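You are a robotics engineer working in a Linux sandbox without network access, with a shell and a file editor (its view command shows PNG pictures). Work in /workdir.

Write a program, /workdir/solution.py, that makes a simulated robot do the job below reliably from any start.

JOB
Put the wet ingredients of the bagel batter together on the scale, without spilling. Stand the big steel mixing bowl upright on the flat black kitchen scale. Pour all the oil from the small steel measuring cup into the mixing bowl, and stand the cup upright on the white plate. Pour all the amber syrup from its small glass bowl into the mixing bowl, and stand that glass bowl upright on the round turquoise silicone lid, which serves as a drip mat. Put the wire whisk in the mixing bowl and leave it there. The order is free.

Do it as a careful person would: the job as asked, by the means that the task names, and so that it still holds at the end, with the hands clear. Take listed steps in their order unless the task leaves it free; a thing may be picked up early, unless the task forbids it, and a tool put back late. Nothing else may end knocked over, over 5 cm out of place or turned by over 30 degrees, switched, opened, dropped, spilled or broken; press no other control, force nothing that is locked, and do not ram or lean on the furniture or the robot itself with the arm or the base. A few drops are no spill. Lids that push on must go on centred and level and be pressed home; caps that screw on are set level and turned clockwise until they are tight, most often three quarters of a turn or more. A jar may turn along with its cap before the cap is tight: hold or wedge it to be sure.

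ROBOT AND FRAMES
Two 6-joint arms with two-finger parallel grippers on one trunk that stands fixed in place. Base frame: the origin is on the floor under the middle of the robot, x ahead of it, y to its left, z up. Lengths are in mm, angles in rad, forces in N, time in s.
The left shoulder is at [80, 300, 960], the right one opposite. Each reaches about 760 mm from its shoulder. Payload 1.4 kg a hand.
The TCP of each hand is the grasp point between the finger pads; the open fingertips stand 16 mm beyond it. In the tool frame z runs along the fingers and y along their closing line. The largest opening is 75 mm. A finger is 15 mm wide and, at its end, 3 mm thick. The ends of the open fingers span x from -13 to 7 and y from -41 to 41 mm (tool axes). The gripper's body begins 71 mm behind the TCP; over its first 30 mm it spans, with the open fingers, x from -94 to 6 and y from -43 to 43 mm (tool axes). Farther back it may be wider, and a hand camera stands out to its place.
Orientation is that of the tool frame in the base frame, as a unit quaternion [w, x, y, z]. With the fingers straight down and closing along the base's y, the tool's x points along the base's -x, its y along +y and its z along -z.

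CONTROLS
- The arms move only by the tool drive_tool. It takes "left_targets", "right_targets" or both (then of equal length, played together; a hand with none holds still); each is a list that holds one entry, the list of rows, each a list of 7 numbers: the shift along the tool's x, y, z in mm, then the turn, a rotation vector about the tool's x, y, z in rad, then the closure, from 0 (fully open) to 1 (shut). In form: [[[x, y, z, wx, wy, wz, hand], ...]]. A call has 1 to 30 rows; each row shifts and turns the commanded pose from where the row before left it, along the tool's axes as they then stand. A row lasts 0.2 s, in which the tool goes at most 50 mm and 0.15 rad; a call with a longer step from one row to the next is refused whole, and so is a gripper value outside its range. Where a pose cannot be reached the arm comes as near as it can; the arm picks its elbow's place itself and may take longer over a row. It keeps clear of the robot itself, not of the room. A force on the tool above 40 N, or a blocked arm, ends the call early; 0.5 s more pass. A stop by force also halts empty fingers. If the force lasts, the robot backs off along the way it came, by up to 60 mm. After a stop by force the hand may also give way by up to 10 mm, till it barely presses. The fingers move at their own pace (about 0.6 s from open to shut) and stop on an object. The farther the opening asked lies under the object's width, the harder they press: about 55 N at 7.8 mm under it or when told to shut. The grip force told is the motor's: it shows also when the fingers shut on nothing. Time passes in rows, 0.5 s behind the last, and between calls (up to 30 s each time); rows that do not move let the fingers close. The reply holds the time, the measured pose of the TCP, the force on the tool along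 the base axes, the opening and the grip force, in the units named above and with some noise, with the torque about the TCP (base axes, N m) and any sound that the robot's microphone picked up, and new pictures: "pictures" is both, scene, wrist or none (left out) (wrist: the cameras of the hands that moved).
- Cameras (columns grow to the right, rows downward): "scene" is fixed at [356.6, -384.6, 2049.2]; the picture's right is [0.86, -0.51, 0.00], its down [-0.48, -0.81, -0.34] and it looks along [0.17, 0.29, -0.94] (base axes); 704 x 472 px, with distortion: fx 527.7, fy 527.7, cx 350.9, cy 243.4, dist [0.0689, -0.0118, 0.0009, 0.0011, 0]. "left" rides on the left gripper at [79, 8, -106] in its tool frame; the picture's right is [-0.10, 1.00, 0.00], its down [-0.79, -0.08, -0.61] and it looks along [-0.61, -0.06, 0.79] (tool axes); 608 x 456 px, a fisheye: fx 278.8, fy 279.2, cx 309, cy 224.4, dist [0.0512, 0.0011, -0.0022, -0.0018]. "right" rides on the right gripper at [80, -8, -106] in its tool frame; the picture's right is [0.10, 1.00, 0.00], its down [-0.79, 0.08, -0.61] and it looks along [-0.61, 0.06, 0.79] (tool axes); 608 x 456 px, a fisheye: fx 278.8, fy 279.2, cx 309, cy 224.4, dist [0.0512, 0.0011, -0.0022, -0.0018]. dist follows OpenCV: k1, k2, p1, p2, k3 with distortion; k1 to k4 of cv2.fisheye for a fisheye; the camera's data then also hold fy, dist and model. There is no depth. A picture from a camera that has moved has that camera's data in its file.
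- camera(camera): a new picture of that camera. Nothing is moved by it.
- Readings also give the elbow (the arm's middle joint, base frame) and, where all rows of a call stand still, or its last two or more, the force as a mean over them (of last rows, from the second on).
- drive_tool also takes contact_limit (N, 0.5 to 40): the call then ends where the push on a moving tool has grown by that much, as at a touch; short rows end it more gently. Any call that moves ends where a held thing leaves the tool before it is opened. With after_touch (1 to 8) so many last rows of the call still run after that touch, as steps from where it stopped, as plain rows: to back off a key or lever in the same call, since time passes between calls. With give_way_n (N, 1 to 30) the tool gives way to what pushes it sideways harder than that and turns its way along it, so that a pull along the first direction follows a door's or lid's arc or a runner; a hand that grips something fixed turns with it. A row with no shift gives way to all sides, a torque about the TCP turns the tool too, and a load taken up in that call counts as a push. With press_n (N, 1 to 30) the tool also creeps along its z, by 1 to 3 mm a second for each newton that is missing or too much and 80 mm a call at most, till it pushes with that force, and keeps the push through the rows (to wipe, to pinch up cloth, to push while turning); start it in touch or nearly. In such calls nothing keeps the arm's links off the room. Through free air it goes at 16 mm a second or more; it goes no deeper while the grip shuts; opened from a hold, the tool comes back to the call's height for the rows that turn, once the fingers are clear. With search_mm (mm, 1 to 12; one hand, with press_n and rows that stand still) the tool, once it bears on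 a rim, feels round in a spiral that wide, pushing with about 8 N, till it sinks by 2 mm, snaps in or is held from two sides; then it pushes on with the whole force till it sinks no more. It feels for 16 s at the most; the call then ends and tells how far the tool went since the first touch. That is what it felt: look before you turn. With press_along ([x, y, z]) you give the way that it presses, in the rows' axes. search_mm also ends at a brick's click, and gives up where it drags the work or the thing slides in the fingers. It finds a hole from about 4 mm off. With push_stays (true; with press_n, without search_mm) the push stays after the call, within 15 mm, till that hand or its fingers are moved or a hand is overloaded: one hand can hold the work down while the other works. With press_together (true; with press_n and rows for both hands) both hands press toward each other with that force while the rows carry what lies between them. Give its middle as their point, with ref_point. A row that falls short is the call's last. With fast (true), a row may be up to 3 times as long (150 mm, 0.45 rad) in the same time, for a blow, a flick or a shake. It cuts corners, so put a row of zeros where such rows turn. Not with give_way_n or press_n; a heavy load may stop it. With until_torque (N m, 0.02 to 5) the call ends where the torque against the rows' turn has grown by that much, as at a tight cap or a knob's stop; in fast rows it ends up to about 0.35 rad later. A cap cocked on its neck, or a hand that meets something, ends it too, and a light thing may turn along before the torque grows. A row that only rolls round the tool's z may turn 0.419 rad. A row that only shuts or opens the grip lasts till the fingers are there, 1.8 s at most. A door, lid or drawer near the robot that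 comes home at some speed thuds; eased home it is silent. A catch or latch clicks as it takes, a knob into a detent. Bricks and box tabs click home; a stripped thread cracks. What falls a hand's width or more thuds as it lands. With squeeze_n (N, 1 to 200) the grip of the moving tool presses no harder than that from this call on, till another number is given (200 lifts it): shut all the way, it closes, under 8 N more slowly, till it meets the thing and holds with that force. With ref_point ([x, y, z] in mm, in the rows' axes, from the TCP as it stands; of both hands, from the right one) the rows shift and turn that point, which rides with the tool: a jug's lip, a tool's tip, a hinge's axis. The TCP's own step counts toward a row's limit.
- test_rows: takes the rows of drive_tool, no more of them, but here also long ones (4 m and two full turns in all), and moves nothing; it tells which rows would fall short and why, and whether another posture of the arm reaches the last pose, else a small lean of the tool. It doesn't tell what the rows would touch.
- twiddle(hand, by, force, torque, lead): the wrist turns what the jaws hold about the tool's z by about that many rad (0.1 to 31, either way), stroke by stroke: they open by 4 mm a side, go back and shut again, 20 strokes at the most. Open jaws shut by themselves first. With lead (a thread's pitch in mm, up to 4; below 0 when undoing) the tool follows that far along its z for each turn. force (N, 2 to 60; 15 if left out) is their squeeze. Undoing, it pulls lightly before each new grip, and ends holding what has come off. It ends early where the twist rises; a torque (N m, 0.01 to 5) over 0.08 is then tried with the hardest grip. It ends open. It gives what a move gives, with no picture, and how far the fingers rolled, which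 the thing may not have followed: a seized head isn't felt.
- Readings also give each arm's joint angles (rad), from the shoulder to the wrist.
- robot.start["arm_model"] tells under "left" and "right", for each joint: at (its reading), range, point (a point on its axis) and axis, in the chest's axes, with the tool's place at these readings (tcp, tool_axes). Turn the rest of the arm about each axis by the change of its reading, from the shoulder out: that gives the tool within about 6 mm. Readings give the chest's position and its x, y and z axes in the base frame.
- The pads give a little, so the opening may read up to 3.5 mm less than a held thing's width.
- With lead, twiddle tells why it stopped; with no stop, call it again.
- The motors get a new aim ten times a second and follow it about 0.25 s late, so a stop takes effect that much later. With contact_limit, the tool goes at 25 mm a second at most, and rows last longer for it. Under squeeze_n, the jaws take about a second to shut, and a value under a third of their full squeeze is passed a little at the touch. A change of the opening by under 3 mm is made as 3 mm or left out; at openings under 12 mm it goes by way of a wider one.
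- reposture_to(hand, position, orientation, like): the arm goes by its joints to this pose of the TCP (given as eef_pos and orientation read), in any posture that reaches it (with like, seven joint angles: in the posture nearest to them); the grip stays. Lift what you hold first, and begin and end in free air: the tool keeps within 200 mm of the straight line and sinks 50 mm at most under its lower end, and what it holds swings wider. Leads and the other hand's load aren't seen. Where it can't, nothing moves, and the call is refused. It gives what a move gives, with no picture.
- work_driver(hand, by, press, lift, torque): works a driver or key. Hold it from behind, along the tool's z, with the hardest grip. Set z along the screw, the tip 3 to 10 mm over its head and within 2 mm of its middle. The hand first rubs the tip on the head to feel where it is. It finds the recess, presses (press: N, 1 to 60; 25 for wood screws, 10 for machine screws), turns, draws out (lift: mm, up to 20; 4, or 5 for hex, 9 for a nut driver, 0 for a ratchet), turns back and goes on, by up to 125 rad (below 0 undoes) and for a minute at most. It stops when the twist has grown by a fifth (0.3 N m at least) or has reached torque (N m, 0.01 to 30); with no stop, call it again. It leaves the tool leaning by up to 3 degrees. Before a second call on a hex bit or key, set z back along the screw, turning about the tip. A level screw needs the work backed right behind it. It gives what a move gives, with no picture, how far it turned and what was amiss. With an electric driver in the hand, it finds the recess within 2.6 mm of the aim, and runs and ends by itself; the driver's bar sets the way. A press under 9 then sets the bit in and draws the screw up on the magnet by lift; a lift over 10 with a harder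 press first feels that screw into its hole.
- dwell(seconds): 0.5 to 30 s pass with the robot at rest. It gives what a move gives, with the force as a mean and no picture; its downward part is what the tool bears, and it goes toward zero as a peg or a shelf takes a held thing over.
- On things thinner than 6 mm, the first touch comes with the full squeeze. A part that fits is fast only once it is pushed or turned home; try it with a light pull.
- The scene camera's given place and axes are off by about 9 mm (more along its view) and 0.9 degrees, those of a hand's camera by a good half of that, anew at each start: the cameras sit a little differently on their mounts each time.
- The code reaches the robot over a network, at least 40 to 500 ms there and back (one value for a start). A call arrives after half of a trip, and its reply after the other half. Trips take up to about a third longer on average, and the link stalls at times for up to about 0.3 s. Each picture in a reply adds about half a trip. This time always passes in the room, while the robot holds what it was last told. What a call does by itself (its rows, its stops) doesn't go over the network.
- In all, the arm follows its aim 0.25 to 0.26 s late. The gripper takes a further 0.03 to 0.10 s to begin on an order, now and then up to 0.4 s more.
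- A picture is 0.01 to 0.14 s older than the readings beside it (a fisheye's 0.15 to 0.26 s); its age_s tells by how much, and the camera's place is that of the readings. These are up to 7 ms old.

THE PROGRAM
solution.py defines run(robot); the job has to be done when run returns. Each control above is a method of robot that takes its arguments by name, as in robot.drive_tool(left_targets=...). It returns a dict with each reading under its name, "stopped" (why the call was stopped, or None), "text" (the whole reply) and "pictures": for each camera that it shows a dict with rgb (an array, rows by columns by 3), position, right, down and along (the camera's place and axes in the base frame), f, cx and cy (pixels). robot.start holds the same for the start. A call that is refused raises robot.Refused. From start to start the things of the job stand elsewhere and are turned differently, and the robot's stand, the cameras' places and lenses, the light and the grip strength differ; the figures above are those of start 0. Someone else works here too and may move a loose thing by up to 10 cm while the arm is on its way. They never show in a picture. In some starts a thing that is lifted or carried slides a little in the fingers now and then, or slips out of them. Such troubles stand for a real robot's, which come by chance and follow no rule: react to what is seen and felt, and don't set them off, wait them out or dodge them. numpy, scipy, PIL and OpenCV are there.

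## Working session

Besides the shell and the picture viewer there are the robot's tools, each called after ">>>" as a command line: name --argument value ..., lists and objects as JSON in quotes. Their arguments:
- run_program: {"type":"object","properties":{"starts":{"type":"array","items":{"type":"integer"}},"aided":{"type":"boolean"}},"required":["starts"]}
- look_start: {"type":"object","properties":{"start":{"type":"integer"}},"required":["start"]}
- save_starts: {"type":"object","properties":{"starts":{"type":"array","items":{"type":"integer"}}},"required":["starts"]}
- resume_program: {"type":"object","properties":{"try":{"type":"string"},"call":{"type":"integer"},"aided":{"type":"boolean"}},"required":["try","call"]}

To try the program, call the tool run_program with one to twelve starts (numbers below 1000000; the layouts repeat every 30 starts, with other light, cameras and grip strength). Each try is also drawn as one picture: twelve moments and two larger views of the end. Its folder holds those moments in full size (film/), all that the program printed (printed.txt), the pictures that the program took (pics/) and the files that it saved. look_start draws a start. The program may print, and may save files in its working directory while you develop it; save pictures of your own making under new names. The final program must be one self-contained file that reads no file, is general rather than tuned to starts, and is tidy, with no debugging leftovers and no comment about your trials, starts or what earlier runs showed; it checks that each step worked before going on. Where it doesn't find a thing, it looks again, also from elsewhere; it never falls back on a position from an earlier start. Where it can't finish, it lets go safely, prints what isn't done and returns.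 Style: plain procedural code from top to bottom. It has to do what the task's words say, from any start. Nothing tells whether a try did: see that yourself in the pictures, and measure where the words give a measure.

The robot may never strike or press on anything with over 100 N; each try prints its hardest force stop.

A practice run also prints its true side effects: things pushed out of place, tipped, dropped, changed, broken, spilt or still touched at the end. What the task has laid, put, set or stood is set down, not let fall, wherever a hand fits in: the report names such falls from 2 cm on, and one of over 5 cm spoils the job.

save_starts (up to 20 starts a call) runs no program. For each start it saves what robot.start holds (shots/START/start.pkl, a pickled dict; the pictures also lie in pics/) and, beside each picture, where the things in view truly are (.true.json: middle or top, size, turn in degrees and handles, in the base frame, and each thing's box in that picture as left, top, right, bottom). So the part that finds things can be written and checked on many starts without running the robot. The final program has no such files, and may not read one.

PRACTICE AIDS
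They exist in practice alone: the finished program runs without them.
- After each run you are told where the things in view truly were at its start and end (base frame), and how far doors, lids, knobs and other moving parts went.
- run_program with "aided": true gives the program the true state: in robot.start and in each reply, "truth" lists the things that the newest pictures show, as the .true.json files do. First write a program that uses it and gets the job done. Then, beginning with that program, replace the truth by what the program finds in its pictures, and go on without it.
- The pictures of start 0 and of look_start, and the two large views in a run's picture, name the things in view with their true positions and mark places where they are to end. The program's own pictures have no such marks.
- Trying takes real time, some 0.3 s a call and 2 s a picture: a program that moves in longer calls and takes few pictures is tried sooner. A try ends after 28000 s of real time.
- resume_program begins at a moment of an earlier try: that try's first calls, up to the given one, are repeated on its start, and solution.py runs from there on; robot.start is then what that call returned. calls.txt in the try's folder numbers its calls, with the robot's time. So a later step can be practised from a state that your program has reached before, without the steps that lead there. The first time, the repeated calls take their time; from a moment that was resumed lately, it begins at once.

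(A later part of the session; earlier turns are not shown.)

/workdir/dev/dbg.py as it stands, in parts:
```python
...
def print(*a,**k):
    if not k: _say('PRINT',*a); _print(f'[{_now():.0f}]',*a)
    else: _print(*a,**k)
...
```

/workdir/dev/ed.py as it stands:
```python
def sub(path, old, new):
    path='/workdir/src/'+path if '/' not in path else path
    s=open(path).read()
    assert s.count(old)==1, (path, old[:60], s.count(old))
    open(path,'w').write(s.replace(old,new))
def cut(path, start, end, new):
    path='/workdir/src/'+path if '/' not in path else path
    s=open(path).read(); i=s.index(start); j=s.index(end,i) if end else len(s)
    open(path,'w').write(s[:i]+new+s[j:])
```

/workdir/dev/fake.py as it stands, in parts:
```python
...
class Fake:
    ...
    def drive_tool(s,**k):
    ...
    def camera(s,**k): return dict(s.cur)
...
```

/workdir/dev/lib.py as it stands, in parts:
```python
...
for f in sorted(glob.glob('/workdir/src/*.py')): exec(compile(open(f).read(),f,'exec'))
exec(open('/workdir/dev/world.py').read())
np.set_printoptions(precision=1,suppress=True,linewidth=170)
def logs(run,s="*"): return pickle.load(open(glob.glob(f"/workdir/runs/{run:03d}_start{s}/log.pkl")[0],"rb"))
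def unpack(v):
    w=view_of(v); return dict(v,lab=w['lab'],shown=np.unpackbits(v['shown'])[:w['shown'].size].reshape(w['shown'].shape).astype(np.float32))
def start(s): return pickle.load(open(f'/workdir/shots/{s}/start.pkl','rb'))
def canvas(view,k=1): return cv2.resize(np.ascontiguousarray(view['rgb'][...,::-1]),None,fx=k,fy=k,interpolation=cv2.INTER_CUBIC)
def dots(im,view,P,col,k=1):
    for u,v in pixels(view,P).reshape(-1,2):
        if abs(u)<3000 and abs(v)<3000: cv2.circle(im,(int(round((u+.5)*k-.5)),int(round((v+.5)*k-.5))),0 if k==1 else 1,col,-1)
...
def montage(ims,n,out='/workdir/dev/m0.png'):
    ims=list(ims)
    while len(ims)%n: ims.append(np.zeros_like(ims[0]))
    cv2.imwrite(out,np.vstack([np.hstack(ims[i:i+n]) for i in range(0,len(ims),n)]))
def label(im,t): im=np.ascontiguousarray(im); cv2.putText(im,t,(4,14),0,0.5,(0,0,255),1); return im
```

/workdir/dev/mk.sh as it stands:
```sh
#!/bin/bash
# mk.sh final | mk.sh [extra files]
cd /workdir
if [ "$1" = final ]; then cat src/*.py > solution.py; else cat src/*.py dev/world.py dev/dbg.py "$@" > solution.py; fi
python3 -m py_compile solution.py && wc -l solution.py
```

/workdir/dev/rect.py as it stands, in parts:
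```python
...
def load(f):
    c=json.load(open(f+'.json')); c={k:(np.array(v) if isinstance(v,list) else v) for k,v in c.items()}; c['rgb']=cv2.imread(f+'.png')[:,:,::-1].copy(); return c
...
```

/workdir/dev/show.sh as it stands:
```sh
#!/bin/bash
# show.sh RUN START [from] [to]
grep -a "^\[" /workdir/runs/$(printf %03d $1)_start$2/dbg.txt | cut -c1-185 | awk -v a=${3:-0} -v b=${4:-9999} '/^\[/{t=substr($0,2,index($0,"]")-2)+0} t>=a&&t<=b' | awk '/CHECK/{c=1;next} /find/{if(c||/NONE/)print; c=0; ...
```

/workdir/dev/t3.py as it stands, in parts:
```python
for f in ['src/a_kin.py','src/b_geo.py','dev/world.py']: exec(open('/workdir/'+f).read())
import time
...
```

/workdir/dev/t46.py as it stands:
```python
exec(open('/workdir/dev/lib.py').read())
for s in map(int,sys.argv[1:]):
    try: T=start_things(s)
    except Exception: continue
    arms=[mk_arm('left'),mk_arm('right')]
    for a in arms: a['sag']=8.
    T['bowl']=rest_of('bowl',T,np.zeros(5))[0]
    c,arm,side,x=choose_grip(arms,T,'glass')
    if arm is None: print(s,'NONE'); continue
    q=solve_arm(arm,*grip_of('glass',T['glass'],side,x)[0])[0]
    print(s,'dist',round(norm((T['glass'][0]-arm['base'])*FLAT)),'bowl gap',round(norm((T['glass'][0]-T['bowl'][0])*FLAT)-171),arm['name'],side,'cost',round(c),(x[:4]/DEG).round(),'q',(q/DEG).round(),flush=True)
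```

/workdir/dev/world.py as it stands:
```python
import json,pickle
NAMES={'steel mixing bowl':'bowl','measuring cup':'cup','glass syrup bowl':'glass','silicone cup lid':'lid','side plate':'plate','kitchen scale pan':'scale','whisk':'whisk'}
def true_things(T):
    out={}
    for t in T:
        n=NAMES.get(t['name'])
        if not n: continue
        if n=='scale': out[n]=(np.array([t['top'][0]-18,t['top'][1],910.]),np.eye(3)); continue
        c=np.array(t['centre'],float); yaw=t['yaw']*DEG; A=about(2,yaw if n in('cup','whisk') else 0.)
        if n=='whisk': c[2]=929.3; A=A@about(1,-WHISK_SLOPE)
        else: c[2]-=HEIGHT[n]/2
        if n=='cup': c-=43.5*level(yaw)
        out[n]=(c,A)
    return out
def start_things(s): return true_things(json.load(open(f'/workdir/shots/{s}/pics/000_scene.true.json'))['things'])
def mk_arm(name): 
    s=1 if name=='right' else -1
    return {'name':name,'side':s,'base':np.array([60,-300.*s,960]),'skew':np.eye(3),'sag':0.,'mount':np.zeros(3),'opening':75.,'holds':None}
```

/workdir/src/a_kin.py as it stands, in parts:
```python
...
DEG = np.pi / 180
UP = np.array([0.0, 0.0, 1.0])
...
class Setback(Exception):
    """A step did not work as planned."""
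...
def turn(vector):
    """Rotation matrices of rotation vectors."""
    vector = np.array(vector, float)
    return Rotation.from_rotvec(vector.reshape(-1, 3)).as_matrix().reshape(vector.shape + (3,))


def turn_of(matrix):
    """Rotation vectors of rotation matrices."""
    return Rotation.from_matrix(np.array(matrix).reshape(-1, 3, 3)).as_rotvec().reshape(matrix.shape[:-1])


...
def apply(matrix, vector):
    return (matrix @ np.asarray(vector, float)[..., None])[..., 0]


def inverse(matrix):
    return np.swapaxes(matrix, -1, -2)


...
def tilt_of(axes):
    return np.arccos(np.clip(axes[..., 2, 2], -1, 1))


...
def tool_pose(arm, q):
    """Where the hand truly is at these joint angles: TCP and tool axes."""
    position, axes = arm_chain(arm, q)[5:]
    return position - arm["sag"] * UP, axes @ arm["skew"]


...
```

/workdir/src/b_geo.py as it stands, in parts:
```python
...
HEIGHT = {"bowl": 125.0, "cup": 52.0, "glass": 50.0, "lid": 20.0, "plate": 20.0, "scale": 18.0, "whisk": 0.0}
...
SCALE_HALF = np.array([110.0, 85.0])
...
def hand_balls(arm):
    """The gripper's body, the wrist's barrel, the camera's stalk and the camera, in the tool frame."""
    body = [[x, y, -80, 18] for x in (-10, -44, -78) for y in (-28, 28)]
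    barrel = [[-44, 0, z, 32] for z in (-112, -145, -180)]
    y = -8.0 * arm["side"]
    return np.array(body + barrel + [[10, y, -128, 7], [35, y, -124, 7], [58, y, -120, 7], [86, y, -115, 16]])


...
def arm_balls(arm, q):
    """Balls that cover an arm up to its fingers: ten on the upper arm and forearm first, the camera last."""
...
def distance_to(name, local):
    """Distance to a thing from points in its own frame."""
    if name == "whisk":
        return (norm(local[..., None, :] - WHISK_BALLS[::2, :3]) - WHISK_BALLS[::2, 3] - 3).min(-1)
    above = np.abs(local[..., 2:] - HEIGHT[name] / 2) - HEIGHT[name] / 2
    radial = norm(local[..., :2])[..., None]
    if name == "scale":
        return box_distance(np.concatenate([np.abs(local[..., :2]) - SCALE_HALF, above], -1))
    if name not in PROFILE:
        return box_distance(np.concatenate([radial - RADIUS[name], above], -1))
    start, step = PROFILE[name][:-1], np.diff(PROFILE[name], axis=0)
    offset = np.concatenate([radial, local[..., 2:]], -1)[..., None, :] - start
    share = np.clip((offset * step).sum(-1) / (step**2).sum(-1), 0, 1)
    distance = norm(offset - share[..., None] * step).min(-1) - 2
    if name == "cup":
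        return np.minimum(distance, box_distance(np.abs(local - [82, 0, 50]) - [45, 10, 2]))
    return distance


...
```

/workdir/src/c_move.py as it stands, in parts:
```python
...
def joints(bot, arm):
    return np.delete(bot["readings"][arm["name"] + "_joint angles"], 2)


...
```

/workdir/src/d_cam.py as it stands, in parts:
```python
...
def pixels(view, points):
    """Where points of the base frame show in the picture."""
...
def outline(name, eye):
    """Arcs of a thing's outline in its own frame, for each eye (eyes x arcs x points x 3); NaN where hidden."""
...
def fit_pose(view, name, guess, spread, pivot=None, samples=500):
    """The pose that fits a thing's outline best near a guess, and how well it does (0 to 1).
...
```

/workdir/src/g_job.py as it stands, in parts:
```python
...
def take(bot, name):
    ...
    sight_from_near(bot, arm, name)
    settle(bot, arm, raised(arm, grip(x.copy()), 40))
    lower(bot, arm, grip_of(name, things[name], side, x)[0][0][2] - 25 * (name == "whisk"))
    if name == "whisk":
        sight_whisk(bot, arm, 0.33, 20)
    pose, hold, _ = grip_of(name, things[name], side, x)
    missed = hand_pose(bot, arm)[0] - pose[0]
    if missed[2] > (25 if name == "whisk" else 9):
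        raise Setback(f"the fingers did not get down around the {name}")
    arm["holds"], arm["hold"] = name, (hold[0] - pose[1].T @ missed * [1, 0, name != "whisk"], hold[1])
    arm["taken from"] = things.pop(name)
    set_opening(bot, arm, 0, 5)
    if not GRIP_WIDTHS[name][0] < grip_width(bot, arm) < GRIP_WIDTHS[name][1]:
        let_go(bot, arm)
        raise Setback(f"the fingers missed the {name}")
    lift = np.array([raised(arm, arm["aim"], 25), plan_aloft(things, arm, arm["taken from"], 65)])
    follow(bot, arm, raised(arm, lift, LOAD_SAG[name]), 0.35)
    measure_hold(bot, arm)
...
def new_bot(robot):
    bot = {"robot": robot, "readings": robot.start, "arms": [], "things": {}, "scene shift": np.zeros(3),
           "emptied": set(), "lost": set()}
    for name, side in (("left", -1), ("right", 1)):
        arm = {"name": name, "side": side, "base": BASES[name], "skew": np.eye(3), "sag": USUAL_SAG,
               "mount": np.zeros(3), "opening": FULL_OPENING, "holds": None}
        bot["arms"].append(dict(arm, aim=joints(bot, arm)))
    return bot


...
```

>>> run_program --starts '[23,1,10,26,9,20]' --aided true

```text
start 23: the program ran to its end; ended at 612 s after 246 calls; force stops 0; side effects: none; picture: runs/029_start23/film.png
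truly, at the start (base frame, mm): steel mixing bowl middle [516.0, -244.0, 972.0], turned 92.0 degrees; kitchen scale pan top [628.0, 40.0, 928.0], turned -90.0 degrees; measuring cup middle [732.0, 260.0, 936.0], turned 0.0 degrees; side plate middle [516.0, 347.0, 920.0], turned 6.0 degrees; glass syrup bowl middle [802.0, -112.0, 935.0], turned -23.0 degrees; silicone cup lid middle [727.0, -368.0, 920.0], turned -88.0 degrees; whisk middle [440.0, 50.0, 937.0], turned 90.0 degrees; baking unit top drawer middle [609.0, 350.0, 723.0], slid to 0.0 (shut 0.0, open 380.0); bowl cupboard drawer middle [609.0, -275.0, 734.0], slid to 0.0 (shut 0.0, open 380.0); kitchen scale tare button middle [524.0, -15.0, 929.0], slid to -0.0 (shut 0.0, open 2.0); kitchen scale middle [610.0, 40.0, 919.0], turned -90.0 degrees
truly, at the end (base frame, mm): steel mixing bowl middle [639.0, 33.0, 990.0], turned -145.0 degrees; kitchen scale pan top [628.0, 40.0, 928.0], turned -90.0 degrees; measuring cup middle [552.0, 341.0, 942.0], turned -7.0 degrees; side plate middle [516.0, 347.0, 920.0], turned 6.0 degrees; glass syrup bowl middle [735.0, -371.0, 955.0], turned -45.0 degrees; silicone cup lid middle [727.0, -368.0, 920.0], turned -88.0 degrees; whisk middle [585.0, 34.0, 1025.0], turned 3.0 degrees
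truly, parts that move: baking unit top drawer slides from 0 (shut) to 380 (open) mm: 0 at the start, 0 to 0 on the way, 0 at the end; bowl cupboard drawer slides from 0 (shut) to 380 (open) mm: 0 at the start, 0 to 0 on the way, 0 at the end; kitchen scale tare button slides from 0 (shut) to 2 (open) mm: -0 at the start, -0 to -0 on the way, -0 at the end
[612] All four steps are done.

start 1: the program ran to its end; ended at 638 s after 252 calls; force stops 0; side effects: none; picture: runs/029_start1/film.png
truly, at the start (base frame, mm): steel mixing bowl middle [485.0, -458.0, 972.0], turned -5.0 degrees; kitchen scale pan top [628.0, -160.0, 928.0], turned -90.0 degrees; measuring cup middle [732.0, 60.0, 936.0], turned 0.0 degrees; side plate middle [506.0, 142.0, 920.0], turned -172.0 degrees; glass syrup bowl middle [796.0, -257.0, 935.0], turned -153.0 degrees; silicone cup lid middle [734.0, -445.0, 920.0], turned -4.0 degrees; whisk middle [440.0, -150.0, 937.0], turned 90.0 degrees; baking unit top drawer middle [609.0, 150.0, 723.0], slid to 0.0 (shut 0.0, open 380.0); bowl cupboard drawer middle [609.0, -475.0, 734.0], slid to 0.0 (shut 0.0, open 380.0)
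truly, at the end (base frame, mm): steel mixing bowl middle [626.0, -103.0, 990.0], turned 53.0 degrees; measuring cup middle [527.0, 180.0, 942.0], turned 66.0 degrees; side plate middle [506.0, 142.0, 920.0], turned -172.0 degrees; glass syrup bowl middle [777.0, -238.0, 935.0], turned -123.0 degrees; silicone cup lid middle [734.0, -445.0, 920.0], turned -4.0 degrees; whisk middle [628.0, -157.0, 1025.0], turned 85.0 degrees
truly, parts that move: baking unit top drawer slides from 0 (shut) to 380 (open) mm: 0 at the start, 0 to 0 on the way, 0 at the end; bowl cupboard drawer slides from 0 (shut) to 380 (open) mm: 0 at the start, 0 to 0 on the way, 0 at the end; kitchen scale tare button slides from 0 (shut) to 2 (open) mm: -0 at the start, -0 to -0 on the way, -0 at the end
[166] Setback: the fingers missed the glass
[226] Setback: the fingers did not get down around the glass
[287] Setback: the fingers did not get down around the glass
[350] Setback: the fingers did not get down around the glass
[403] Setback: the fingers did not get down around the glass
[637] Not done: pour the syrup and stand its bowl on the lid

start 10: the program ran to its end; ended at 619 s after 217 calls; force stops 0; side effects: none; picture: runs/029_start10/film.png
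truly, at the start (base frame, mm): steel mixing bowl middle [510.0, -420.0, 972.0], turned -90.0 degrees; kitchen scale pan top [628.0, -160.0, 928.0], turned -90.0 degrees; measuring cup middle [732.0, 60.0, 936.0], turned 0.0 degrees; side plate middle [458.0, 202.0, 920.0], turned -83.0 degrees; glass syrup bowl middle [808.0, -283.0, 935.0], turned -8.0 degrees; silicone cup lid middle [713.0, -436.0, 920.0], turned 94.0 degrees; whisk middle [440.0, -150.0, 937.0], turned 90.0 degrees; baking unit top drawer middle [609.0, 150.0, 723.0], slid to 0.0 (shut 0.0, open 380.0); bowl cupboard drawer middle [609.0, -475.0, 734.0], slid to 0.0 (shut 0.0, open 380.0)
truly, at the end (base frame, mm): steel mixing bowl middle [634.0, -160.0, 990.0], turned -89.0 degrees; kitchen scale pan top [628.0, -160.0, 928.0], turned -90.0 degrees; measuring cup middle [498.0, 194.0, 942.0], turned -6.0 degrees; side plate middle [458.0, 202.0, 920.0], turned -83.0 degrees; glass syrup bowl middle [714.0, -442.0, 955.0], turned -14.0 degrees; silicone cup lid middle [714.0, -436.0, 920.0], turned 94.0 degrees; whisk middle [610.0, -111.0, 1025.0], turned -60.0 degrees
truly, parts that move: baking unit top drawer slides from 0 (shut) to 380 (open) mm: 0 at the start, 0 to 0 on the way, 0 at the end; bowl cupboard drawer slides from 0 (shut) to 380 (open) mm: 0 at the start, 0 to 0 on the way, 0 at the end; kitchen scale tare button slides from 0 (shut) to 2 (open) mm: -0 at the start, -0 to -0 on the way, -0 at the end
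[618] All four steps are done.

start 26: the program ran to its end; ended at 628 s after 228 calls; force stops 0; side effects: none; picture: runs/029_start26/film.png
truly, at the start (base frame, mm): steel mixing bowl middle [492.0, -509.0, 972.0], turned -174.0 degrees; kitchen scale pan top [628.0, -160.0, 928.0], turned -90.0 degrees; measuring cup middle [732.0, 60.0, 936.0], turned 0.0 degrees; side plate middle [504.0, 192.0, 920.0], turned -166.0 degrees; glass syrup bowl middle [786.0, -263.0, 935.0], turned 16.0 degrees; silicone cup lid middle [719.0, -502.0, 920.0], turned -96.0 degrees; whisk middle [440.0, -150.0, 937.0], turned 90.0 degrees; baking unit top drawer middle [609.0, 150.0, 723.0], slid to 0.0 (shut 0.0, open 380.0); bowl cupboard drawer middle [609.0, -475.0, 734.0], slid to 0.0 (shut 0.0, open 380.0)
truly, at the end (base frame, mm): steel mixing bowl middle [633.0, -154.0, 990.0], turned -111.0 degrees; kitchen scale pan top [628.0, -160.0, 928.0], turned -90.0 degrees; measuring cup middle [549.0, 196.0, 942.0], turned 3.0 degrees; side plate middle [504.0, 192.0, 920.0], turned -166.0 degrees; glass syrup bowl middle [713.0, -502.0, 955.0], turned -29.0 degrees; silicone cup lid middle [722.0, -503.0, 920.0], turned -96.0 degrees; whisk middle [589.0, -107.0, 1027.0], turned -21.0 degrees
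truly, parts that move: baking unit top drawer slides from 0 (shut) to 380 (open) mm: 0 at the start, 0 to 0 on the way, 0 at the end; bowl cupboard drawer slides from 0 (shut) to 380 (open) mm: 0 at the start, 0 to 0 on the way, 0 at the end; kitchen scale tare button slides from 0 (shut) to 2 (open) mm: -0 at the start, -0 to -0 on the way, -0 at the end
[628] All four steps are done.

start 9: the program ran to its end; ended at 549 s after 184 calls; force stops 0; side effects: none; picture: runs/029_start9/film.png
truly, at the start (base frame, mm): steel mixing bowl middle [510.0, -220.0, 972.0], turned -90.0 degrees; kitchen scale pan top [628.0, 40.0, 928.0], turned -90.0 degrees; measuring cup middle [732.0, 260.0, 936.0], turned 0.0 degrees; side plate middle [497.0, 361.0, 920.0], turned -176.0 degrees; glass syrup bowl middle [799.0, -87.0, 935.0], turned 68.0 degrees; silicone cup lid middle [723.0, -293.0, 920.0], turned -178.0 degrees; whisk middle [440.0, 50.0, 937.0], turned 90.0 degrees; baking unit top drawer middle [609.0, 350.0, 723.0], slid to 0.0 (shut 0.0, open 380.0); bowl cupboard drawer middle [609.0, -275.0, 734.0], slid to 0.0 (shut 0.0, open 380.0); kitchen scale tare button middle [524.0, -15.0, 929.0], slid to -0.0 (shut 0.0, open 2.0); kitchen scale middle [610.0, 40.0, 919.0], turned -90.0 degrees
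truly, at the end (base frame, mm): steel mixing bowl middle [626.0, 59.0, 990.0], turned -88.0 degrees; kitchen scale pan top [628.0, 40.0, 928.0], turned -90.0 degrees; measuring cup middle [536.0, 355.0, 942.0], turned -7.0 degrees; side plate middle [497.0, 361.0, 920.0], turned -176.0 degrees; glass syrup bowl middle [719.0, -295.0, 955.0], turned 61.0 degrees; silicone cup lid middle [725.0, -293.0, 920.0], turned -178.0 degrees; whisk middle [583.0, 95.0, 1024.0], turned -48.0 degrees
truly, parts that move: baking unit top drawer slides from 0 (shut) to 380 (open) mm: 0 at the start, 0 to 0 on the way, 0 at the end; bowl cupboard drawer slides from 0 (shut) to 380 (open) mm: 0 at the start, 0 to 0 on the way, 0 at the end; kitchen scale tare button slides from 0 (shut) to 2 (open) mm: -0 at the start, -0 to -0 on the way, -0 at the end
[548] All four steps are done.

start 20: the program ran to its end; ended at 608 s after 222 calls; force stops 0; side effects: none; picture: runs/029_start20/film.png
truly, at the start (base frame, mm): steel mixing bowl middle [510.0, -120.0, 972.0], turned -90.0 degrees; kitchen scale pan top [628.0, 140.0, 928.0], turned -90.0 degrees; measuring cup middle [732.0, 360.0, 936.0], turned 0.0 degrees; side plate middle [498.0, 456.0, 920.0], turned -14.0 degrees; glass syrup bowl middle [713.0, -17.0, 935.0], turned 86.0 degrees; silicone cup lid middle [729.0, -222.0, 920.0], turned -91.0 degrees; whisk middle [440.0, 150.0, 937.0], turned 90.0 degrees; kitchen scale tare button middle [524.0, 85.0, 929.0], slid to -0.0 (shut 0.0, open 2.0); kitchen scale middle [610.0, 140.0, 919.0], turned -90.0 degrees; bowl cupboard drawer middle [609.0, -175.0, 734.0], slid to 0.0 (shut 0.0, open 380.0); baking unit top drawer middle [609.0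, 450.0, 723.0], slid to 0.0 (shut 0.0, open 380.0)
truly, at the end (base frame, mm): steel mixing bowl middle [636.0, 156.0, 990.0], turned -111.0 degrees; kitchen scale pan top [628.0, 140.0, 928.0], turned -90.0 degrees; measuring cup middle [534.0, 460.0, 942.0], turned 18.0 degrees; side plate middle [498.0, 456.0, 920.0], turned -14.0 degrees; glass syrup bowl middle [718.0, -228.0, 955.0], turned 86.0 degrees; silicone cup lid middle [729.0, -222.0, 920.0], turned -91.0 degrees; whisk middle [597.0, 117.0, 1023.0], turned 45.0 degrees
truly, parts that move: kitchen scale tare button slides from 0 (shut) to 2 (open) mm: -0 at the start, -0 to -0 on the way, -0 at the end; bowl cupboard drawer slides from 0 (shut) to 380 (open) mm: 0 at the start, 0 to 0 on the way, 0 at the end; baking unit top drawer slides from 0 (shut) to 380 (open) mm: 0 at the start, 0 to 0 on the way, 0 at the end
[607] All four steps are done.
```

```bash
cd /workdir && dev/show.sh 29 1 0 410 | cut -c1-190
```

```text
[ 18.6] TAKE bowl call 11
[ 18.6] GRIP bowl 4.6 right -1 [-104.   33.   -0.   -0.]
[ 43.1]   find radi bowl match 0.68 edge 0.70 at [ 488. -473.  910.] err [  3. -15.   0.] moved [ 2. -1.  0.]
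[ 44.8]   sight bowl 0.56 shift [11. 18.  0.] skew [3.3 1.1 3.6] sag -3.9 err [12.  4.  0.]
[ 56.1]   settle 1 calls, off [-0.1  0.1 -0.8] 0.1 deg
[ 56.1]   find radi bowl match 0.81 edge 0.67 at [ 499. -459.  910.] err [14. -1.  0.] moved [ 2. -6.  0.]
[ 59.2]   settle 1 calls, off [-0.1  0.3 -0.3] 0.1 deg
[ 64.6]   lower 4 calls, left -0.2 lag 5.5
[ 70.7]   hold bowl 0.63 w 6.1 d 22 change [-4. 15. -1.] [-1.  2. -1.] eb [-1.  2. 13.] after [10. 13. 12.] tilt 2->4 {'yaw': -1.0, 'tilt': 8, : [937.0, 1106.0]}
[ 70.7] PUT right call 27
[ 83.3]   settle 1 calls, off [ 0.9  1.9 -3.4] 0.6 deg
[ 84.2]   hold bowl 0.61 w 6.1 d 10 change [ 3. -9.  9.] [ 2.  0. -4.] eb [ 7. 12.  9.] after [16.  2.  6.] tilt 3->4 {'yaw': 51.0, 'tilt': 6, : [931.0, 1089.0]}
[ 92.1]   settle 2 calls, off [-0.7  1.4 -1.1] 0.3 deg
[ 97.4]   lower 4 calls, left 12.6 lag -12.9
[ 99.5] LET_GO right call 39
[ 99.5]   width 6.1
[110.0]   ** TRUE MOVE bowl [ -6.  17. -20.] to [ 626. -103.  928.] {'yaw': 53.0, 'tilt': 0, : [928.0, 1053.0]}
[110.0] TAKE glass call 44
[110.0] GRIP glass 76.0 right 1 [59. 27. 35. 23.]
[131.9]   find radi glass match 0.86 edge 0.70 at [ 808. -254.  910.] err [12.  3.  0.] moved [-0.  0.  0.]
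[133.6]   sight glass 0.67 shift [-11.   6.   0.] skew [-1.8  1.7  0.4] sag -4.7 err [2. 8. 0.]
[144.3]   settle 2 calls, off [0.8 0.8 3.8] 0.9 deg
[144.3]   find radi glass match 0.74 edge 0.74 at [ 797. -248.  910.] err [1. 9. 0.] moved [-1.  1.  0.]
[145.9]   sight glass 0.34 shift [  2. -10.   0.] skew [-1.9  1.4  0.2] sag -7.2 err [ 4. -1.  0.]
[154.7]   settle 6 calls, off [ 0.  -0.8  0.3] 0.4 deg
[161.8]   lower 5 calls, left 5.9 lag 21.2
[164.0] LET_GO right call 65
[164.0]   width 0.0
[165.9] PRINT Setback: the fingers missed the glass
[174.2]   ** TRUE MOVE glass [-19.  19.   0.] to [ 777. -238.  910.] {'yaw': -123.0, 'tilt': 0, : [910.0, 960.0]}
[174.2] TAKE glass call 70
[174.2] GRIP glass 33.8 right 1 [70. 29. 20. 17.]
[195.2]   find radi glass match 0.85 edge 0.67 at [ 782. -239.  910.] err [ 5. -1.  0.] moved [ 0. -0.  0.]
[196.8]   sight glass 0.63 shift [-4. 10.  0.] skew [-1.1  1.1 -0.1] sag -3.8 err [1. 9. 0.]
[211.7]   settle 5 calls, off [-0.3  0.7  0.9] 0.4 deg
[211.7]   find radi glass match 0.71 edge 0.68 at [ 779. -229.  910.] err [2. 9. 0.] moved [1. 1. 0.]
[213.2]   sight glass 0.44 shift [11. -6.  0.] skew [-2.2  0.   1.4] sag -11.1 err [12.  3.  0.]
[221.2]   settle 5 calls, off [ 1.3  1.2 -0.8] 0.1 deg
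[225.9]   lower 3 calls, left 13.0 lag 16.2
[225.9] PRINT Setback: the fingers did not get down around the glass
[234.3] TAKE glass call 94
[234.3] GRIP glass 48.5 right 1 [63. 28. 24. 26.]
[253.8]   find radi glass match 0.83 edge 0.67 at [ 789. -235.  910.] err [12.  3.  0.] moved [ 0. -0.  0.]
[255.5]   sight glass 0.63 shift [-12.   5.   0.] skew [-1.3  1.5  0.1] sag -2.3 err [0. 8. 0.]
[265.9]   settle 1 calls, off [ 1.  -1.3 -3. ] 0.2 deg
[265.9]   find radi glass match 0.71 edge 0.65 at [ 779. -229.  910.] err [2. 9. 0.] moved [1. 1. 0.]
[267.7]   sight glass 0.42 shift [11. -4.  0.] skew [-2.5  0.3  1.5] sag -11.4 err [11.  4.  0.]
[279.9]   settle 9 calls, off [ 1.4 -0.7  7.9] 1.1 deg
[287.1]   lower 5 calls, left 11.4 lag 27.5
[287.1] PRINT Setback: the fingers did not get down around the glass
[295.5] TAKE glass call 120
[295.5] GRIP glass 46.7 right 1 [66. 27. 20. 22.]
[318.2]   find radi glass match 0.86 edge 0.67 at [ 788. -234.  910.] err [11.  4.  0.] moved [0. 0. 0.]
[319.9]   sight glass 0.65 shift [-11.   5.   0.] skew [-1.2  1.2  0.2] sag -3.4 err [1. 9. 0.]
[329.6]   settle 1 calls, off [-0.8 -0.7  1.7] 0.3 deg
[329.6]   find radi glass match 0.72 edge 0.65 at [ 779. -229.  910.] err [2. 9. 0.] moved [1. 1. 0.]
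[331.4]   sight glass 0.44 shift [11. -5.  0.] skew [-2.2  0.1  1.2] sag -12.2 err [12.  3.  0.]
[343.7]   settle 9 calls, off [ 0.1 -1.2  8.3] 0.5 deg
[349.9]   lower 4 calls, left 14.2 lag 26.2
[349.9] PRINT Setback: the fingers did not get down around the glass
[358.3] TAKE glass call 145
[358.3] GRIP glass 47.6 right 1 [63. 28. 23. 26.]
[378.7]   find radi glass match 0.86 edge 0.67 at [ 789. -235.  910.] err [12.  3.  0.] moved [0. 0. 0.]
[380.4]   sight glass 0.63 shift [-11.   6.   0.] skew [-1.3  1.3  0.2] sag -5.4 err [1. 9. 0.]
[392.1]   settle 2 calls, off [0.1 1.6 0.2] 0.2 deg
[392.1]   find radi glass match 0.72 edge 0.68 at [ 779. -229.  910.] err [2. 9. 0.] moved [1. 0. 0.]
[393.6]   sight glass 0.44 shift [11. -7.  0.] skew [-2.2 -0.1  1. ] sag -12.4 err [12.  2.  0.]
[398.6]   settle 2 calls, off [ 0.3 -0.6  0.7] 0.3 deg
[403.1]   lower 3 calls, left 17.6 lag 29.9
[403.1] PRINT Setback: the fingers did not get down around the glass
```

```bash
cd /workdir && cat > dev/t50.py <<'EOF'
exec(open('/workdir/dev/lib.py').read())
# t50.py RUN START t0 t1 : wrist fits with guess (green) and fit (red)
run,s,t0,t1=map(int,sys.argv[1:5]); ims=[]
def draw(im,v,name,p,col,k):
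    arcs=outline(name,apply(inverse(p[1]),v['position']-p[0])[None])[0]@p[1].T+p[0]
    dots(im,v,arcs[~np.isnan(arcs).any(-1)],col,k)
for e in logs(run,s):
    if e['kind']=='fit' and t0<=e['t']<=t1:
        v=unpack(e['view']); k=2; im=canvas(v,k); draw(im,v,e['name'],e['guess'],(0,255,0),k); draw(im,v,e['name'],e['pose'],(0,0,255),k)
        c=(pixels(v,e['pose'][0]+UP*HEIGHT[e['name']]/2)*k).astype(int); x=int(np.clip(c[0]-304,0,608*k-608)); y=int(np.clip(c[1]-228,0,456*k-456))
        ims.append(label(im[y:y+456,x:x+608],f"{e['t']:.0f} {e['name']} {e['score']:.2f}"))
montage(ims[:9],min(3,len(ims)))
EOF
python3 dev/t50.py 29 1 130 270; grep -n " 16[0-9]\.\| 22[0-6]\.\| 28[0-7]\." runs/029_start1/calls.txt
```

```text
63:63 160.7 s drive_tool
64:64 161.8 s drive_tool
65:65 164.0 s drive_tool
66:66 165.9 s drive_tool
67:67 168.4 s drive_tool
87:87 221.2 s drive_tool
88:88 223.1 s drive_tool
89:89 224.6 s drive_tool
90:90 225.9 s drive_tool
112:112 281.9 s drive_tool
113:113 283.8 s drive_tool
114:114 284.9 s drive_tool
115:115 286.0 s drive_tool
116:116 287.1 s drive_tool
```

View /workdir/dev/m0.png

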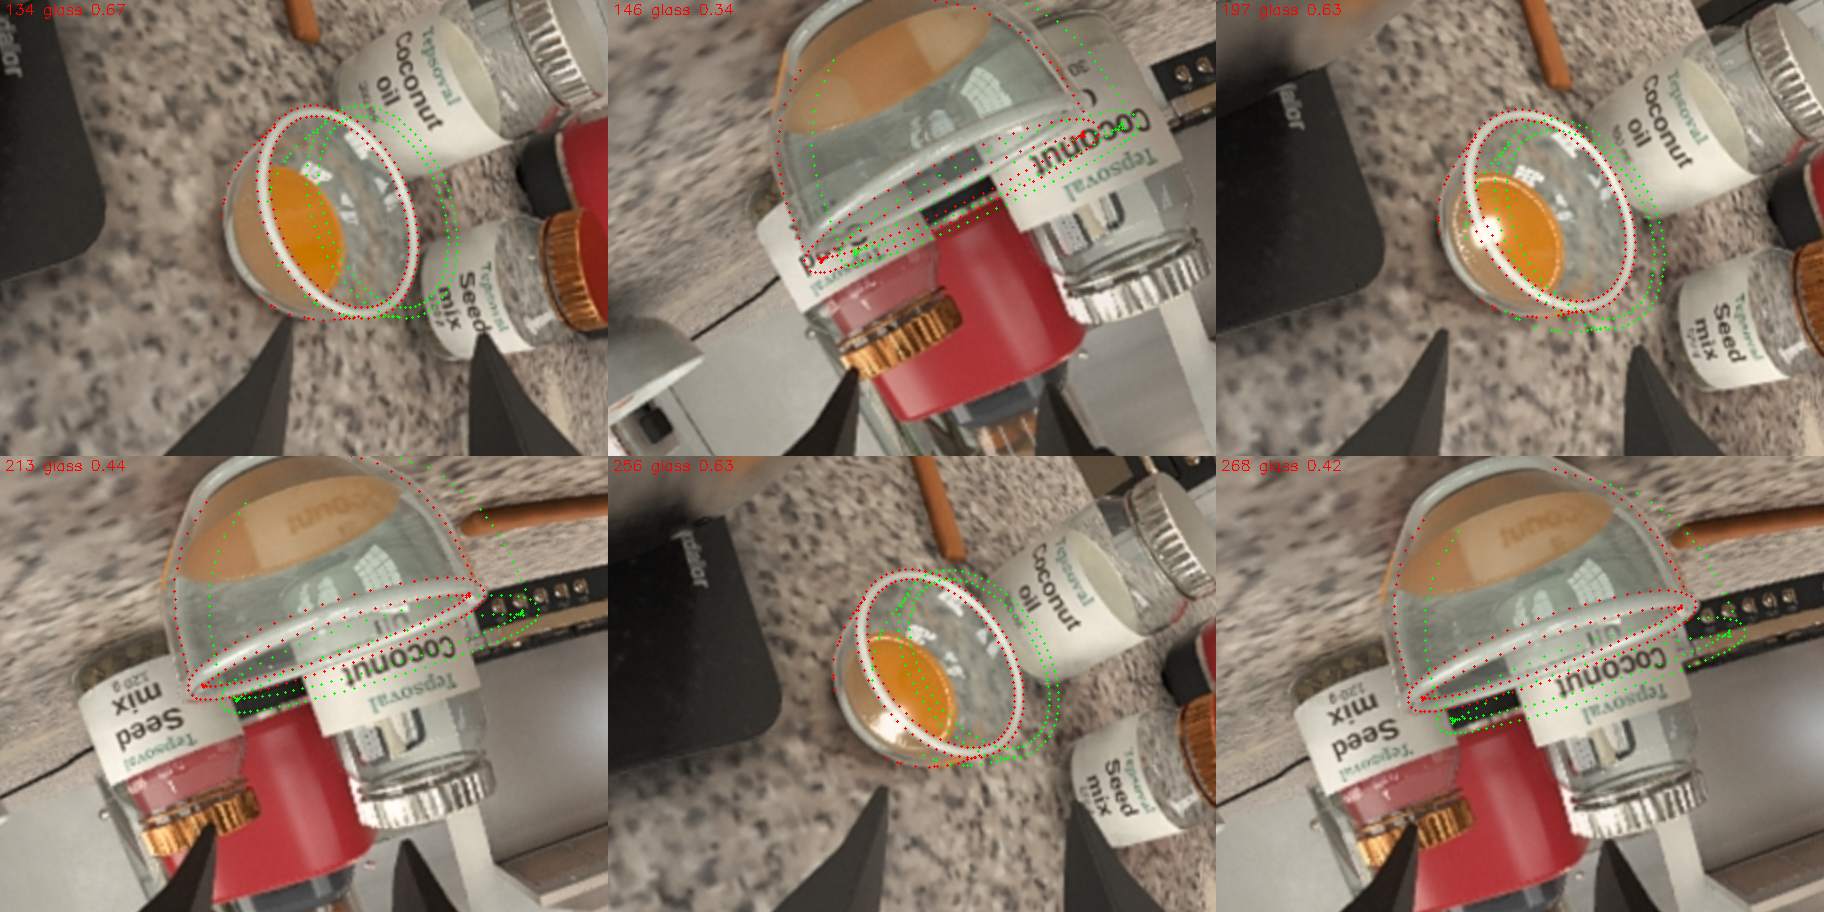

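```bash
cd /workdir && cat > dev/e8.py <<'EOF'

def run(robot):
    bot=new_bot(robot); r=bot['arms'][1]; print((joints(bot,r)/DEG).round(1), robot.start['right_eef_pos'], robot.start['right_wrist_force'],robot.start['right_ft_torque'])
    robot.drive_tool(right_targets=[[[0,0,0,0,0,0,1-48/75]]],pictures='both')
    robot.camera(camera='scene')
EOF
dev/mk.sh dev/e8.py
```

```text
1453 solution.py
```

>>> resume_program --try "029_start1" --call 116 --aided true

```text
start 1: the program ran to its end; ended at 289 s after 2 calls; force stops 0; side effects: scale is still touched; picture: runs/030_start1/film.png
truly, at the start (base frame, mm): steel mixing bowl middle [485.0, -458.0, 972.0], turned -5.0 degrees; kitchen scale pan top [628.0, -160.0, 928.0], turned -90.0 degrees; measuring cup middle [732.0, 60.0, 936.0], turned 0.0 degrees; side plate middle [506.0, 142.0, 920.0], turned -172.0 degrees; glass syrup bowl middle [796.0, -257.0, 935.0], turned -153.0 degrees; silicone cup lid middle [734.0, -445.0, 920.0], turned -4.0 degrees; whisk middle [440.0, -150.0, 937.0], turned 90.0 degrees; baking unit top drawer middle [609.0, 150.0, 723.0], slid to 0.0 (shut 0.0, open 380.0); bowl cupboard drawer middle [609.0, -475.0, 734.0], slid to 0.0 (shut 0.0, open 380.0)
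truly, at the end (base frame, mm): steel mixing bowl middle [626.0, -103.0, 990.0], turned 53.0 degrees; kitchen scale pan top [628.0, -160.0, 928.0], turned -90.0 degrees; measuring cup middle [732.0, 60.0, 936.0], turned 0.0 degrees; side plate middle [506.0, 142.0, 920.0], turned -172.0 degrees; glass syrup bowl middle [777.0, -238.0, 935.0], turned -123.0 degrees; silicone cup lid middle [734.0, -445.0, 920.0], turned -4.0 degrees; whisk middle [440.0, -150.0, 937.0], turned 90.0 degrees; seed mix jar middle [910.0, -315.0, 959.0], turned -90.0 degrees; lid middle [910.0, -315.0, 1004.0], turned -90.0 degrees; coconut oil jar middle [910.0, -200.0, 971.0], turned -90.0 degrees; lid middle [910.0, -200.0, 1029.0], turned -90.0 degrees; kitchen scale middle [610.0, -160.0, 919.0], turned -90.0 degrees; kitchen scale tare button middle [524.0, -215.0, 929.0], slid to -0.0 (shut 0.0, open 2.0); egg middle [870.0, -492.0, 936.0], turned 167.0 degrees; pastry brush middle [879.0, -54.0, 914.0], turned 82.0 degrees; egg bowl middle [885.0, -490.0, 935.0], turned -90.0 degrees
truly, parts that move: baking unit top drawer slides from 0 (shut) to 380 (open) mm: 0 at the start, 0 to 0 on the way, 0 at the end; bowl cupboard drawer slides from 0 (shut) to 380 (open) mm: 0 at the start, 0 to 0 on the way, 0 at the end; kitchen scale tare button slides from 0 (shut) to 2 (open) mm: -0 at the start, -0 to -0 on the way, -0 at the end
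[287] [-1.2 67.3 30.1 17.3 79.9 23.6] [771.4, -267.9, 956.0] [-2.6, -0.3, 3.7] [-0.03, 0.66, 0.17]
```

```bash
cd /workdir && python3 - <<'EOF'
exec(open('/workdir/dev/lib.py').read())
L=logs(29,1); e=[e for e in L if e['kind']=='scene' and e['t']<270][-1]
arm=dict(e['arms'][1],skew=turn(np.array([-2.5,.3,1.5])*DEG),sag=-11.4); q=np.array([-1.2,67.3,30.1,17.3,79.9,23.6])*DEG
T=e['truth']; print('believed scale',e['things']['scale'][0],turn_of(e['things']['scale'][1])/DEG,'true',T['scale'][0])
m,r=arm_balls(arm,q); print('camera balls',m[-4:],r[-4:]); print('tool',tool_pose(arm,q)[0],'\n',tool_pose(arm,q)[1].round(2).tolist())
for n in ('scale','bowl'): print(n,'true',(distance_to(n,m-T[n][0])-r).round(),'\n  believed',(distance_to(n,(m-e['things'][n][0]-[11,-4,0])@e['things'][n][1])-r).round())
fs=sorted(glob.glob('runs/030_start1/pics/*right.png')); a=cv2.imread(fs[-1]); b=cv2.imread(sorted(glob.glob('runs/030_start1/pics/*scene.png'))[-1])
v=unpack(e['view']); c=pixels(v,m[-1]).astype(int); k=5
im=cv2.resize(b,None,fx=k,fy=k,interpolation=cv2.INTER_CUBIC); dots(im,v,m[-4:],(0,0,255),k)
montage([a,im[c[1]*k-228:c[1]*k+228,c[0]*k-304:c[0]*k+304]],2)
EOF
```

```text
believed scale [ 609.  -150.8  910. ] [0. 0. 0.] true [ 610. -160.  910.]
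camera balls [[ 652.1 -296.5 1005.6]
 [ 644.6 -285.1  984.3]
 [ 638.  -274.5  964.5]
 [ 630.1 -261.6  940.5]] [ 7.  7.  7. 16.]
tool [ 771.4 -268.4  966.6] 
 [[-0.44, 0.01, 0.9], [0.43, 0.88, 0.2], [-0.79, 0.47, -0.4]]
scale true [279. 232. 188. 232. 204. 180. 162. 152. 147. 139. 162.  76.  75. 106. 105. 136. 135. 102. 117. 132.  86.  62.  40.   5.] 
  believed [289. 242. 197. 239. 211. 186. 167. 154. 149. 141. 163.  80.  76. 109. 106. 139. 136. 105. 119. 135.  89.  65.  43.   9.]
bowl true [306. 251. 193. 208. 176. 146. 118.  95.  76.  58.  69.  91.  40. 100.  52. 115.  74.  55.  55.  62.  72.  64.  61.  50.] 
  believed [318. 263. 206. 219. 187. 157. 129. 105.  85.  66.  72.  94.  42. 102.  53. 118.  75.  59.  60.  68.  77.  69.  67.  56.]
```

View /workdir/dev/m0.png

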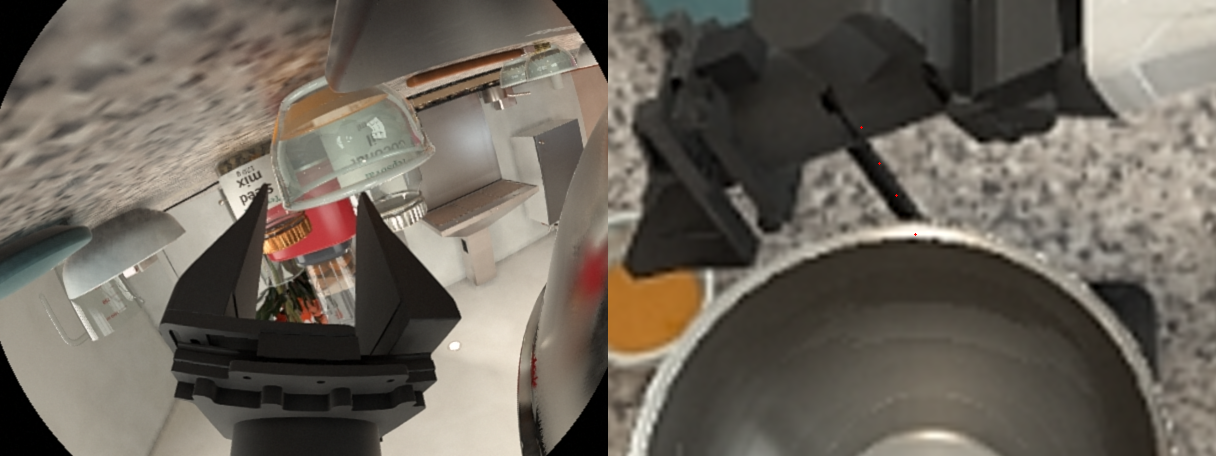

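```bash
cd /workdir && python3 - <<'EOF'
exec(open('dev/ed.py').read())
sub('b_geo.py',"np.abs(local[..., :2]) - SCALE_HALF, above]","np.abs(local[..., :2]) - SCALE_HALF - 11, above]")
sub('b_geo.py',"[86, y, -115, 16]])",'[86, y, -115, 16 + arm["berth"]]])')
sub('g_job.py','''"mount": np.zeros(3), "opening"''','''"mount": np.zeros(3), "berth": 0, "opening"''')
sub('g_job.py','''        raise Setback(f"the fingers did not get down around the {name}")
''','''        arm["berth"] = min(arm["berth"] + 4, 8)
        raise Setback(f"the fingers did not get down around the {name}")
''')
sub('dev/world.py',"'opening':75.","'berth':0,'opening':75.")
EOF
python3 dev/t46.py 0 1 2 4 5 7 9 > dev/o1.txt & python3 dev/t46.py 10 11 23 24 26 29 19 > dev/o2.txt; wait; cat dev/o1.txt dev/o2.txt
```

```text
0 dist 722 bowl gap 55 right 1 cost 19 [66. 34. 21.  2.] q [ 4. 63. 32. 25. 97. 37.]
1 dist 737 bowl gap 51 right 1 cost 65 [63. 27. 28. 23.] q [-5. 68. 31. 14. 74. 32.]
2 dist 715 bowl gap 53 right 1 cost 21 [73. 31. 16.  2.] q [-3. 64. 32. 22. 89. 26.]
4 dist 753 bowl gap 48 right 1 cost 37 [67. 29. 31. 10.] q [12. 67. 33. 13. 96. 44.]
5 dist 767 bowl gap 56 right 1 cost 58 [64. 29. 40. 14.] q [10. 70. 31.  8. 90. 51.]
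7 dist 745 bowl gap 70 right 1 cost 32 [57. 30. 26. 13.] q [ 3. 66. 32. 17. 96. 39.]
9 dist 769 bowl gap 55 right 1 cost 58 [65. 30. 42. 14.] q [11. 70. 31.  8. 89. 52.]
10 dist 748 bowl gap 76 right 1 cost 56 [56. 30. 38. 20.] q [-7. 69. 31. 11. 75. 44.]
11 dist 747 bowl gap 64 right 1 cost 40 [66. 29. 31. 14.] q [ 4. 67. 32. 14. 86. 40.]
23 dist 765 bowl gap 60 right 1 cost 49 [66. 29. 39.  9.] q [10. 69. 31.  9. 93. 51.]
24 dist 747 bowl gap 45 right 1 cost 64 [61. 30. 37. 28.] q [ 3. 69. 31. 12. 73. 42.]
26 dist 727 bowl gap 47 right 1 cost 33 [66. 28. 21. 17.] q [-4. 65. 32. 18. 80. 26.]
29 dist 729 bowl gap 35 right 1 cost 21 [69. 34. 23.  5.] q [13. 64. 31. 24. 99. 40.]
19 dist 652 bowl gap 22 right 1 cost 7 [94. 35.  1. -5.] q [ 4. 49. 53. 22. 90. 10.]
```

```bash
cd /workdir && cat > dev/t51.py <<'EOF'
exec(open('/workdir/dev/lib.py').read())
# t51.py NAME SPREAD0 variants...
name=sys.argv[1]; s0=float(sys.argv[2]); V=[eval(a) for a in sys.argv[3:]]; R=[]
for d in sorted(glob.glob('/workdir/runs/02[39]_start*')):
    L=pickle.load(open(d+'/log.pkl','rb'))
    for e in [e for e in L if e['kind']=='fit' and e['name']==name and e['spread'][0]==s0]:
        v=unpack(e['view']); row=[]; txt=''; P=[]
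        for f,c in [(e['pose'],e['score'])]+[fit_pose(v,name,e['guess'],s[:6],e['pivot'],s[6]) for s in V]:
            top=f[0]+f[1][:,2]*HEIGHT[name]-e['guess'][0]-UP*HEIGHT[name]; P.append(top); row+=[c]
            txt+=f" | {c:.2f} {top.round()} {tilt_of(f[1])/DEG:3.1f}"
        R.append(row)
        if np.ptp(P,axis=0).max()>3: print(d[-11:],round(e['t']),txt,flush=True)
R=np.array(R); np.set_printoptions(precision=3); print(name,len(R),'mean',R.mean(0),'min',R.min(0))
EOF
python3 dev/t51.py glass 6 "(6,6,4,1.5,1.5,0,2000)" "(8,8,6,2,2,0,2000)" > dev/o1.txt & (python3 dev/t51.py cup 6 "(8,8,6,2,2,0,2000)"; python3 dev/t51.py lid 6 "(8,8,6,2,2,0,2000)") > dev/o2.txt; wait; cat dev/o1.txt dev/o2.txt
```

```text
/023_start1 117  | 0.37 [-1. -5. -2.] 1.7 | 0.37 [-1. -5. -2.] 1.7 | 0.43 [15. -8. -8.] 1.6
023_start10 299  | 0.40 [ 5. -1.  1.] 0.3 | 0.43 [12.  1. -0.] 2.0 | 0.43 [12.  1. -0.] 1.9
023_start11 108  | 0.41 [ 8. -2.  8.] 0.5 | 0.42 [10. -1.  8.] 0.4 | 0.44 [18. -3.  7.] 0.3
023_start26 123  | 0.44 [ 7. -1.  2.] 2.5 | 0.44 [ 7. -1.  2.] 2.6 | 0.45 [12.  1.  1.] 2.9
/023_start9 142  | 0.41 [ 8. -2. -0.] 0.9 | 0.41 [ 8. -2. -0.] 0.9 | 0.44 [15. -0. -1.] 1.3
/029_start1 213  | 0.44 [10. -8. -9.] 2.2 | 0.44 [10. -8. -9.] 2.2 | 0.46 [ 14.  -8. -10.] 2.5
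/029_start1 268  | 0.42 [ 10.  -6. -11.] 2.2 | 0.45 [ 13.  -6. -11.] 2.1 | 0.45 [ 13.  -6. -12.] 2.1
/029_start1 394  | 0.44 [10. -8. -8.] 1.8 | 0.44 [10. -8. -8.] 1.8 | 0.44 [13. -8. -9.] 2.0
glass 20 mean [0.427 0.431 0.441] min [0.338 0.337 0.378]
023_start23 282  | 0.44 [-2. -1.  0.] 1.5 | 0.47 [-7. -3.  1.] 1.0
029_start23 328  | 0.45 [-4. -0.  0.] 2.0 | 0.47 [-8. -2.  0.] 2.7
cup 14 mean [0.436 0.442] min [0.394 0.396]
023_start10 408  | 0.52 [ 0. -5.  1.] 0.7 | 0.50 [ 4. -6.  1.] 1.9
lid 13 mean [0.535 0.533] min [0.495 0.496]
```

```bash
cd /workdir && cat > dev/t52.py <<'EOF'
exec(open('/workdir/dev/lib.py').read())
F=[]
for d in sorted(glob.glob('/workdir/runs/029_start*')):
    L=pickle.load(open(d+'/log.pkl','rb'))
    F+=[e for e in L if e['kind']=='fit' and e['name']=='glass' and e['spread'][0] in(6,3)]
F=F[::2][:12]; ims=[]
for e in F[:6] if sys.argv[1]=='a' else F[6:]:
    v=unpack(e['view']); k=3; im=canvas(v,k); p=e['pose']
    arcs=outline('glass',apply(inverse(p[1]),v['position']-p[0])[None])[0]@p[1].T+p[0]
    dots(im,v,arcs[~np.isnan(arcs).any(-1)][::2],(0,0,255),k)
    c=(pixels(v,p[0]+UP*25)*k).astype(int); x=int(np.clip(c[0]-330,0,608*k-660)); y=int(np.clip(c[1]-250,0,456*k-500))
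    ims.append(label(im[y:y+500,x:x+660],f"{e['t']:.0f} {e['spread'][0]} {e['score']:.2f}"))
montage(ims,3)
EOF
python3 dev/t52.py b
```

```text
(no output)
```

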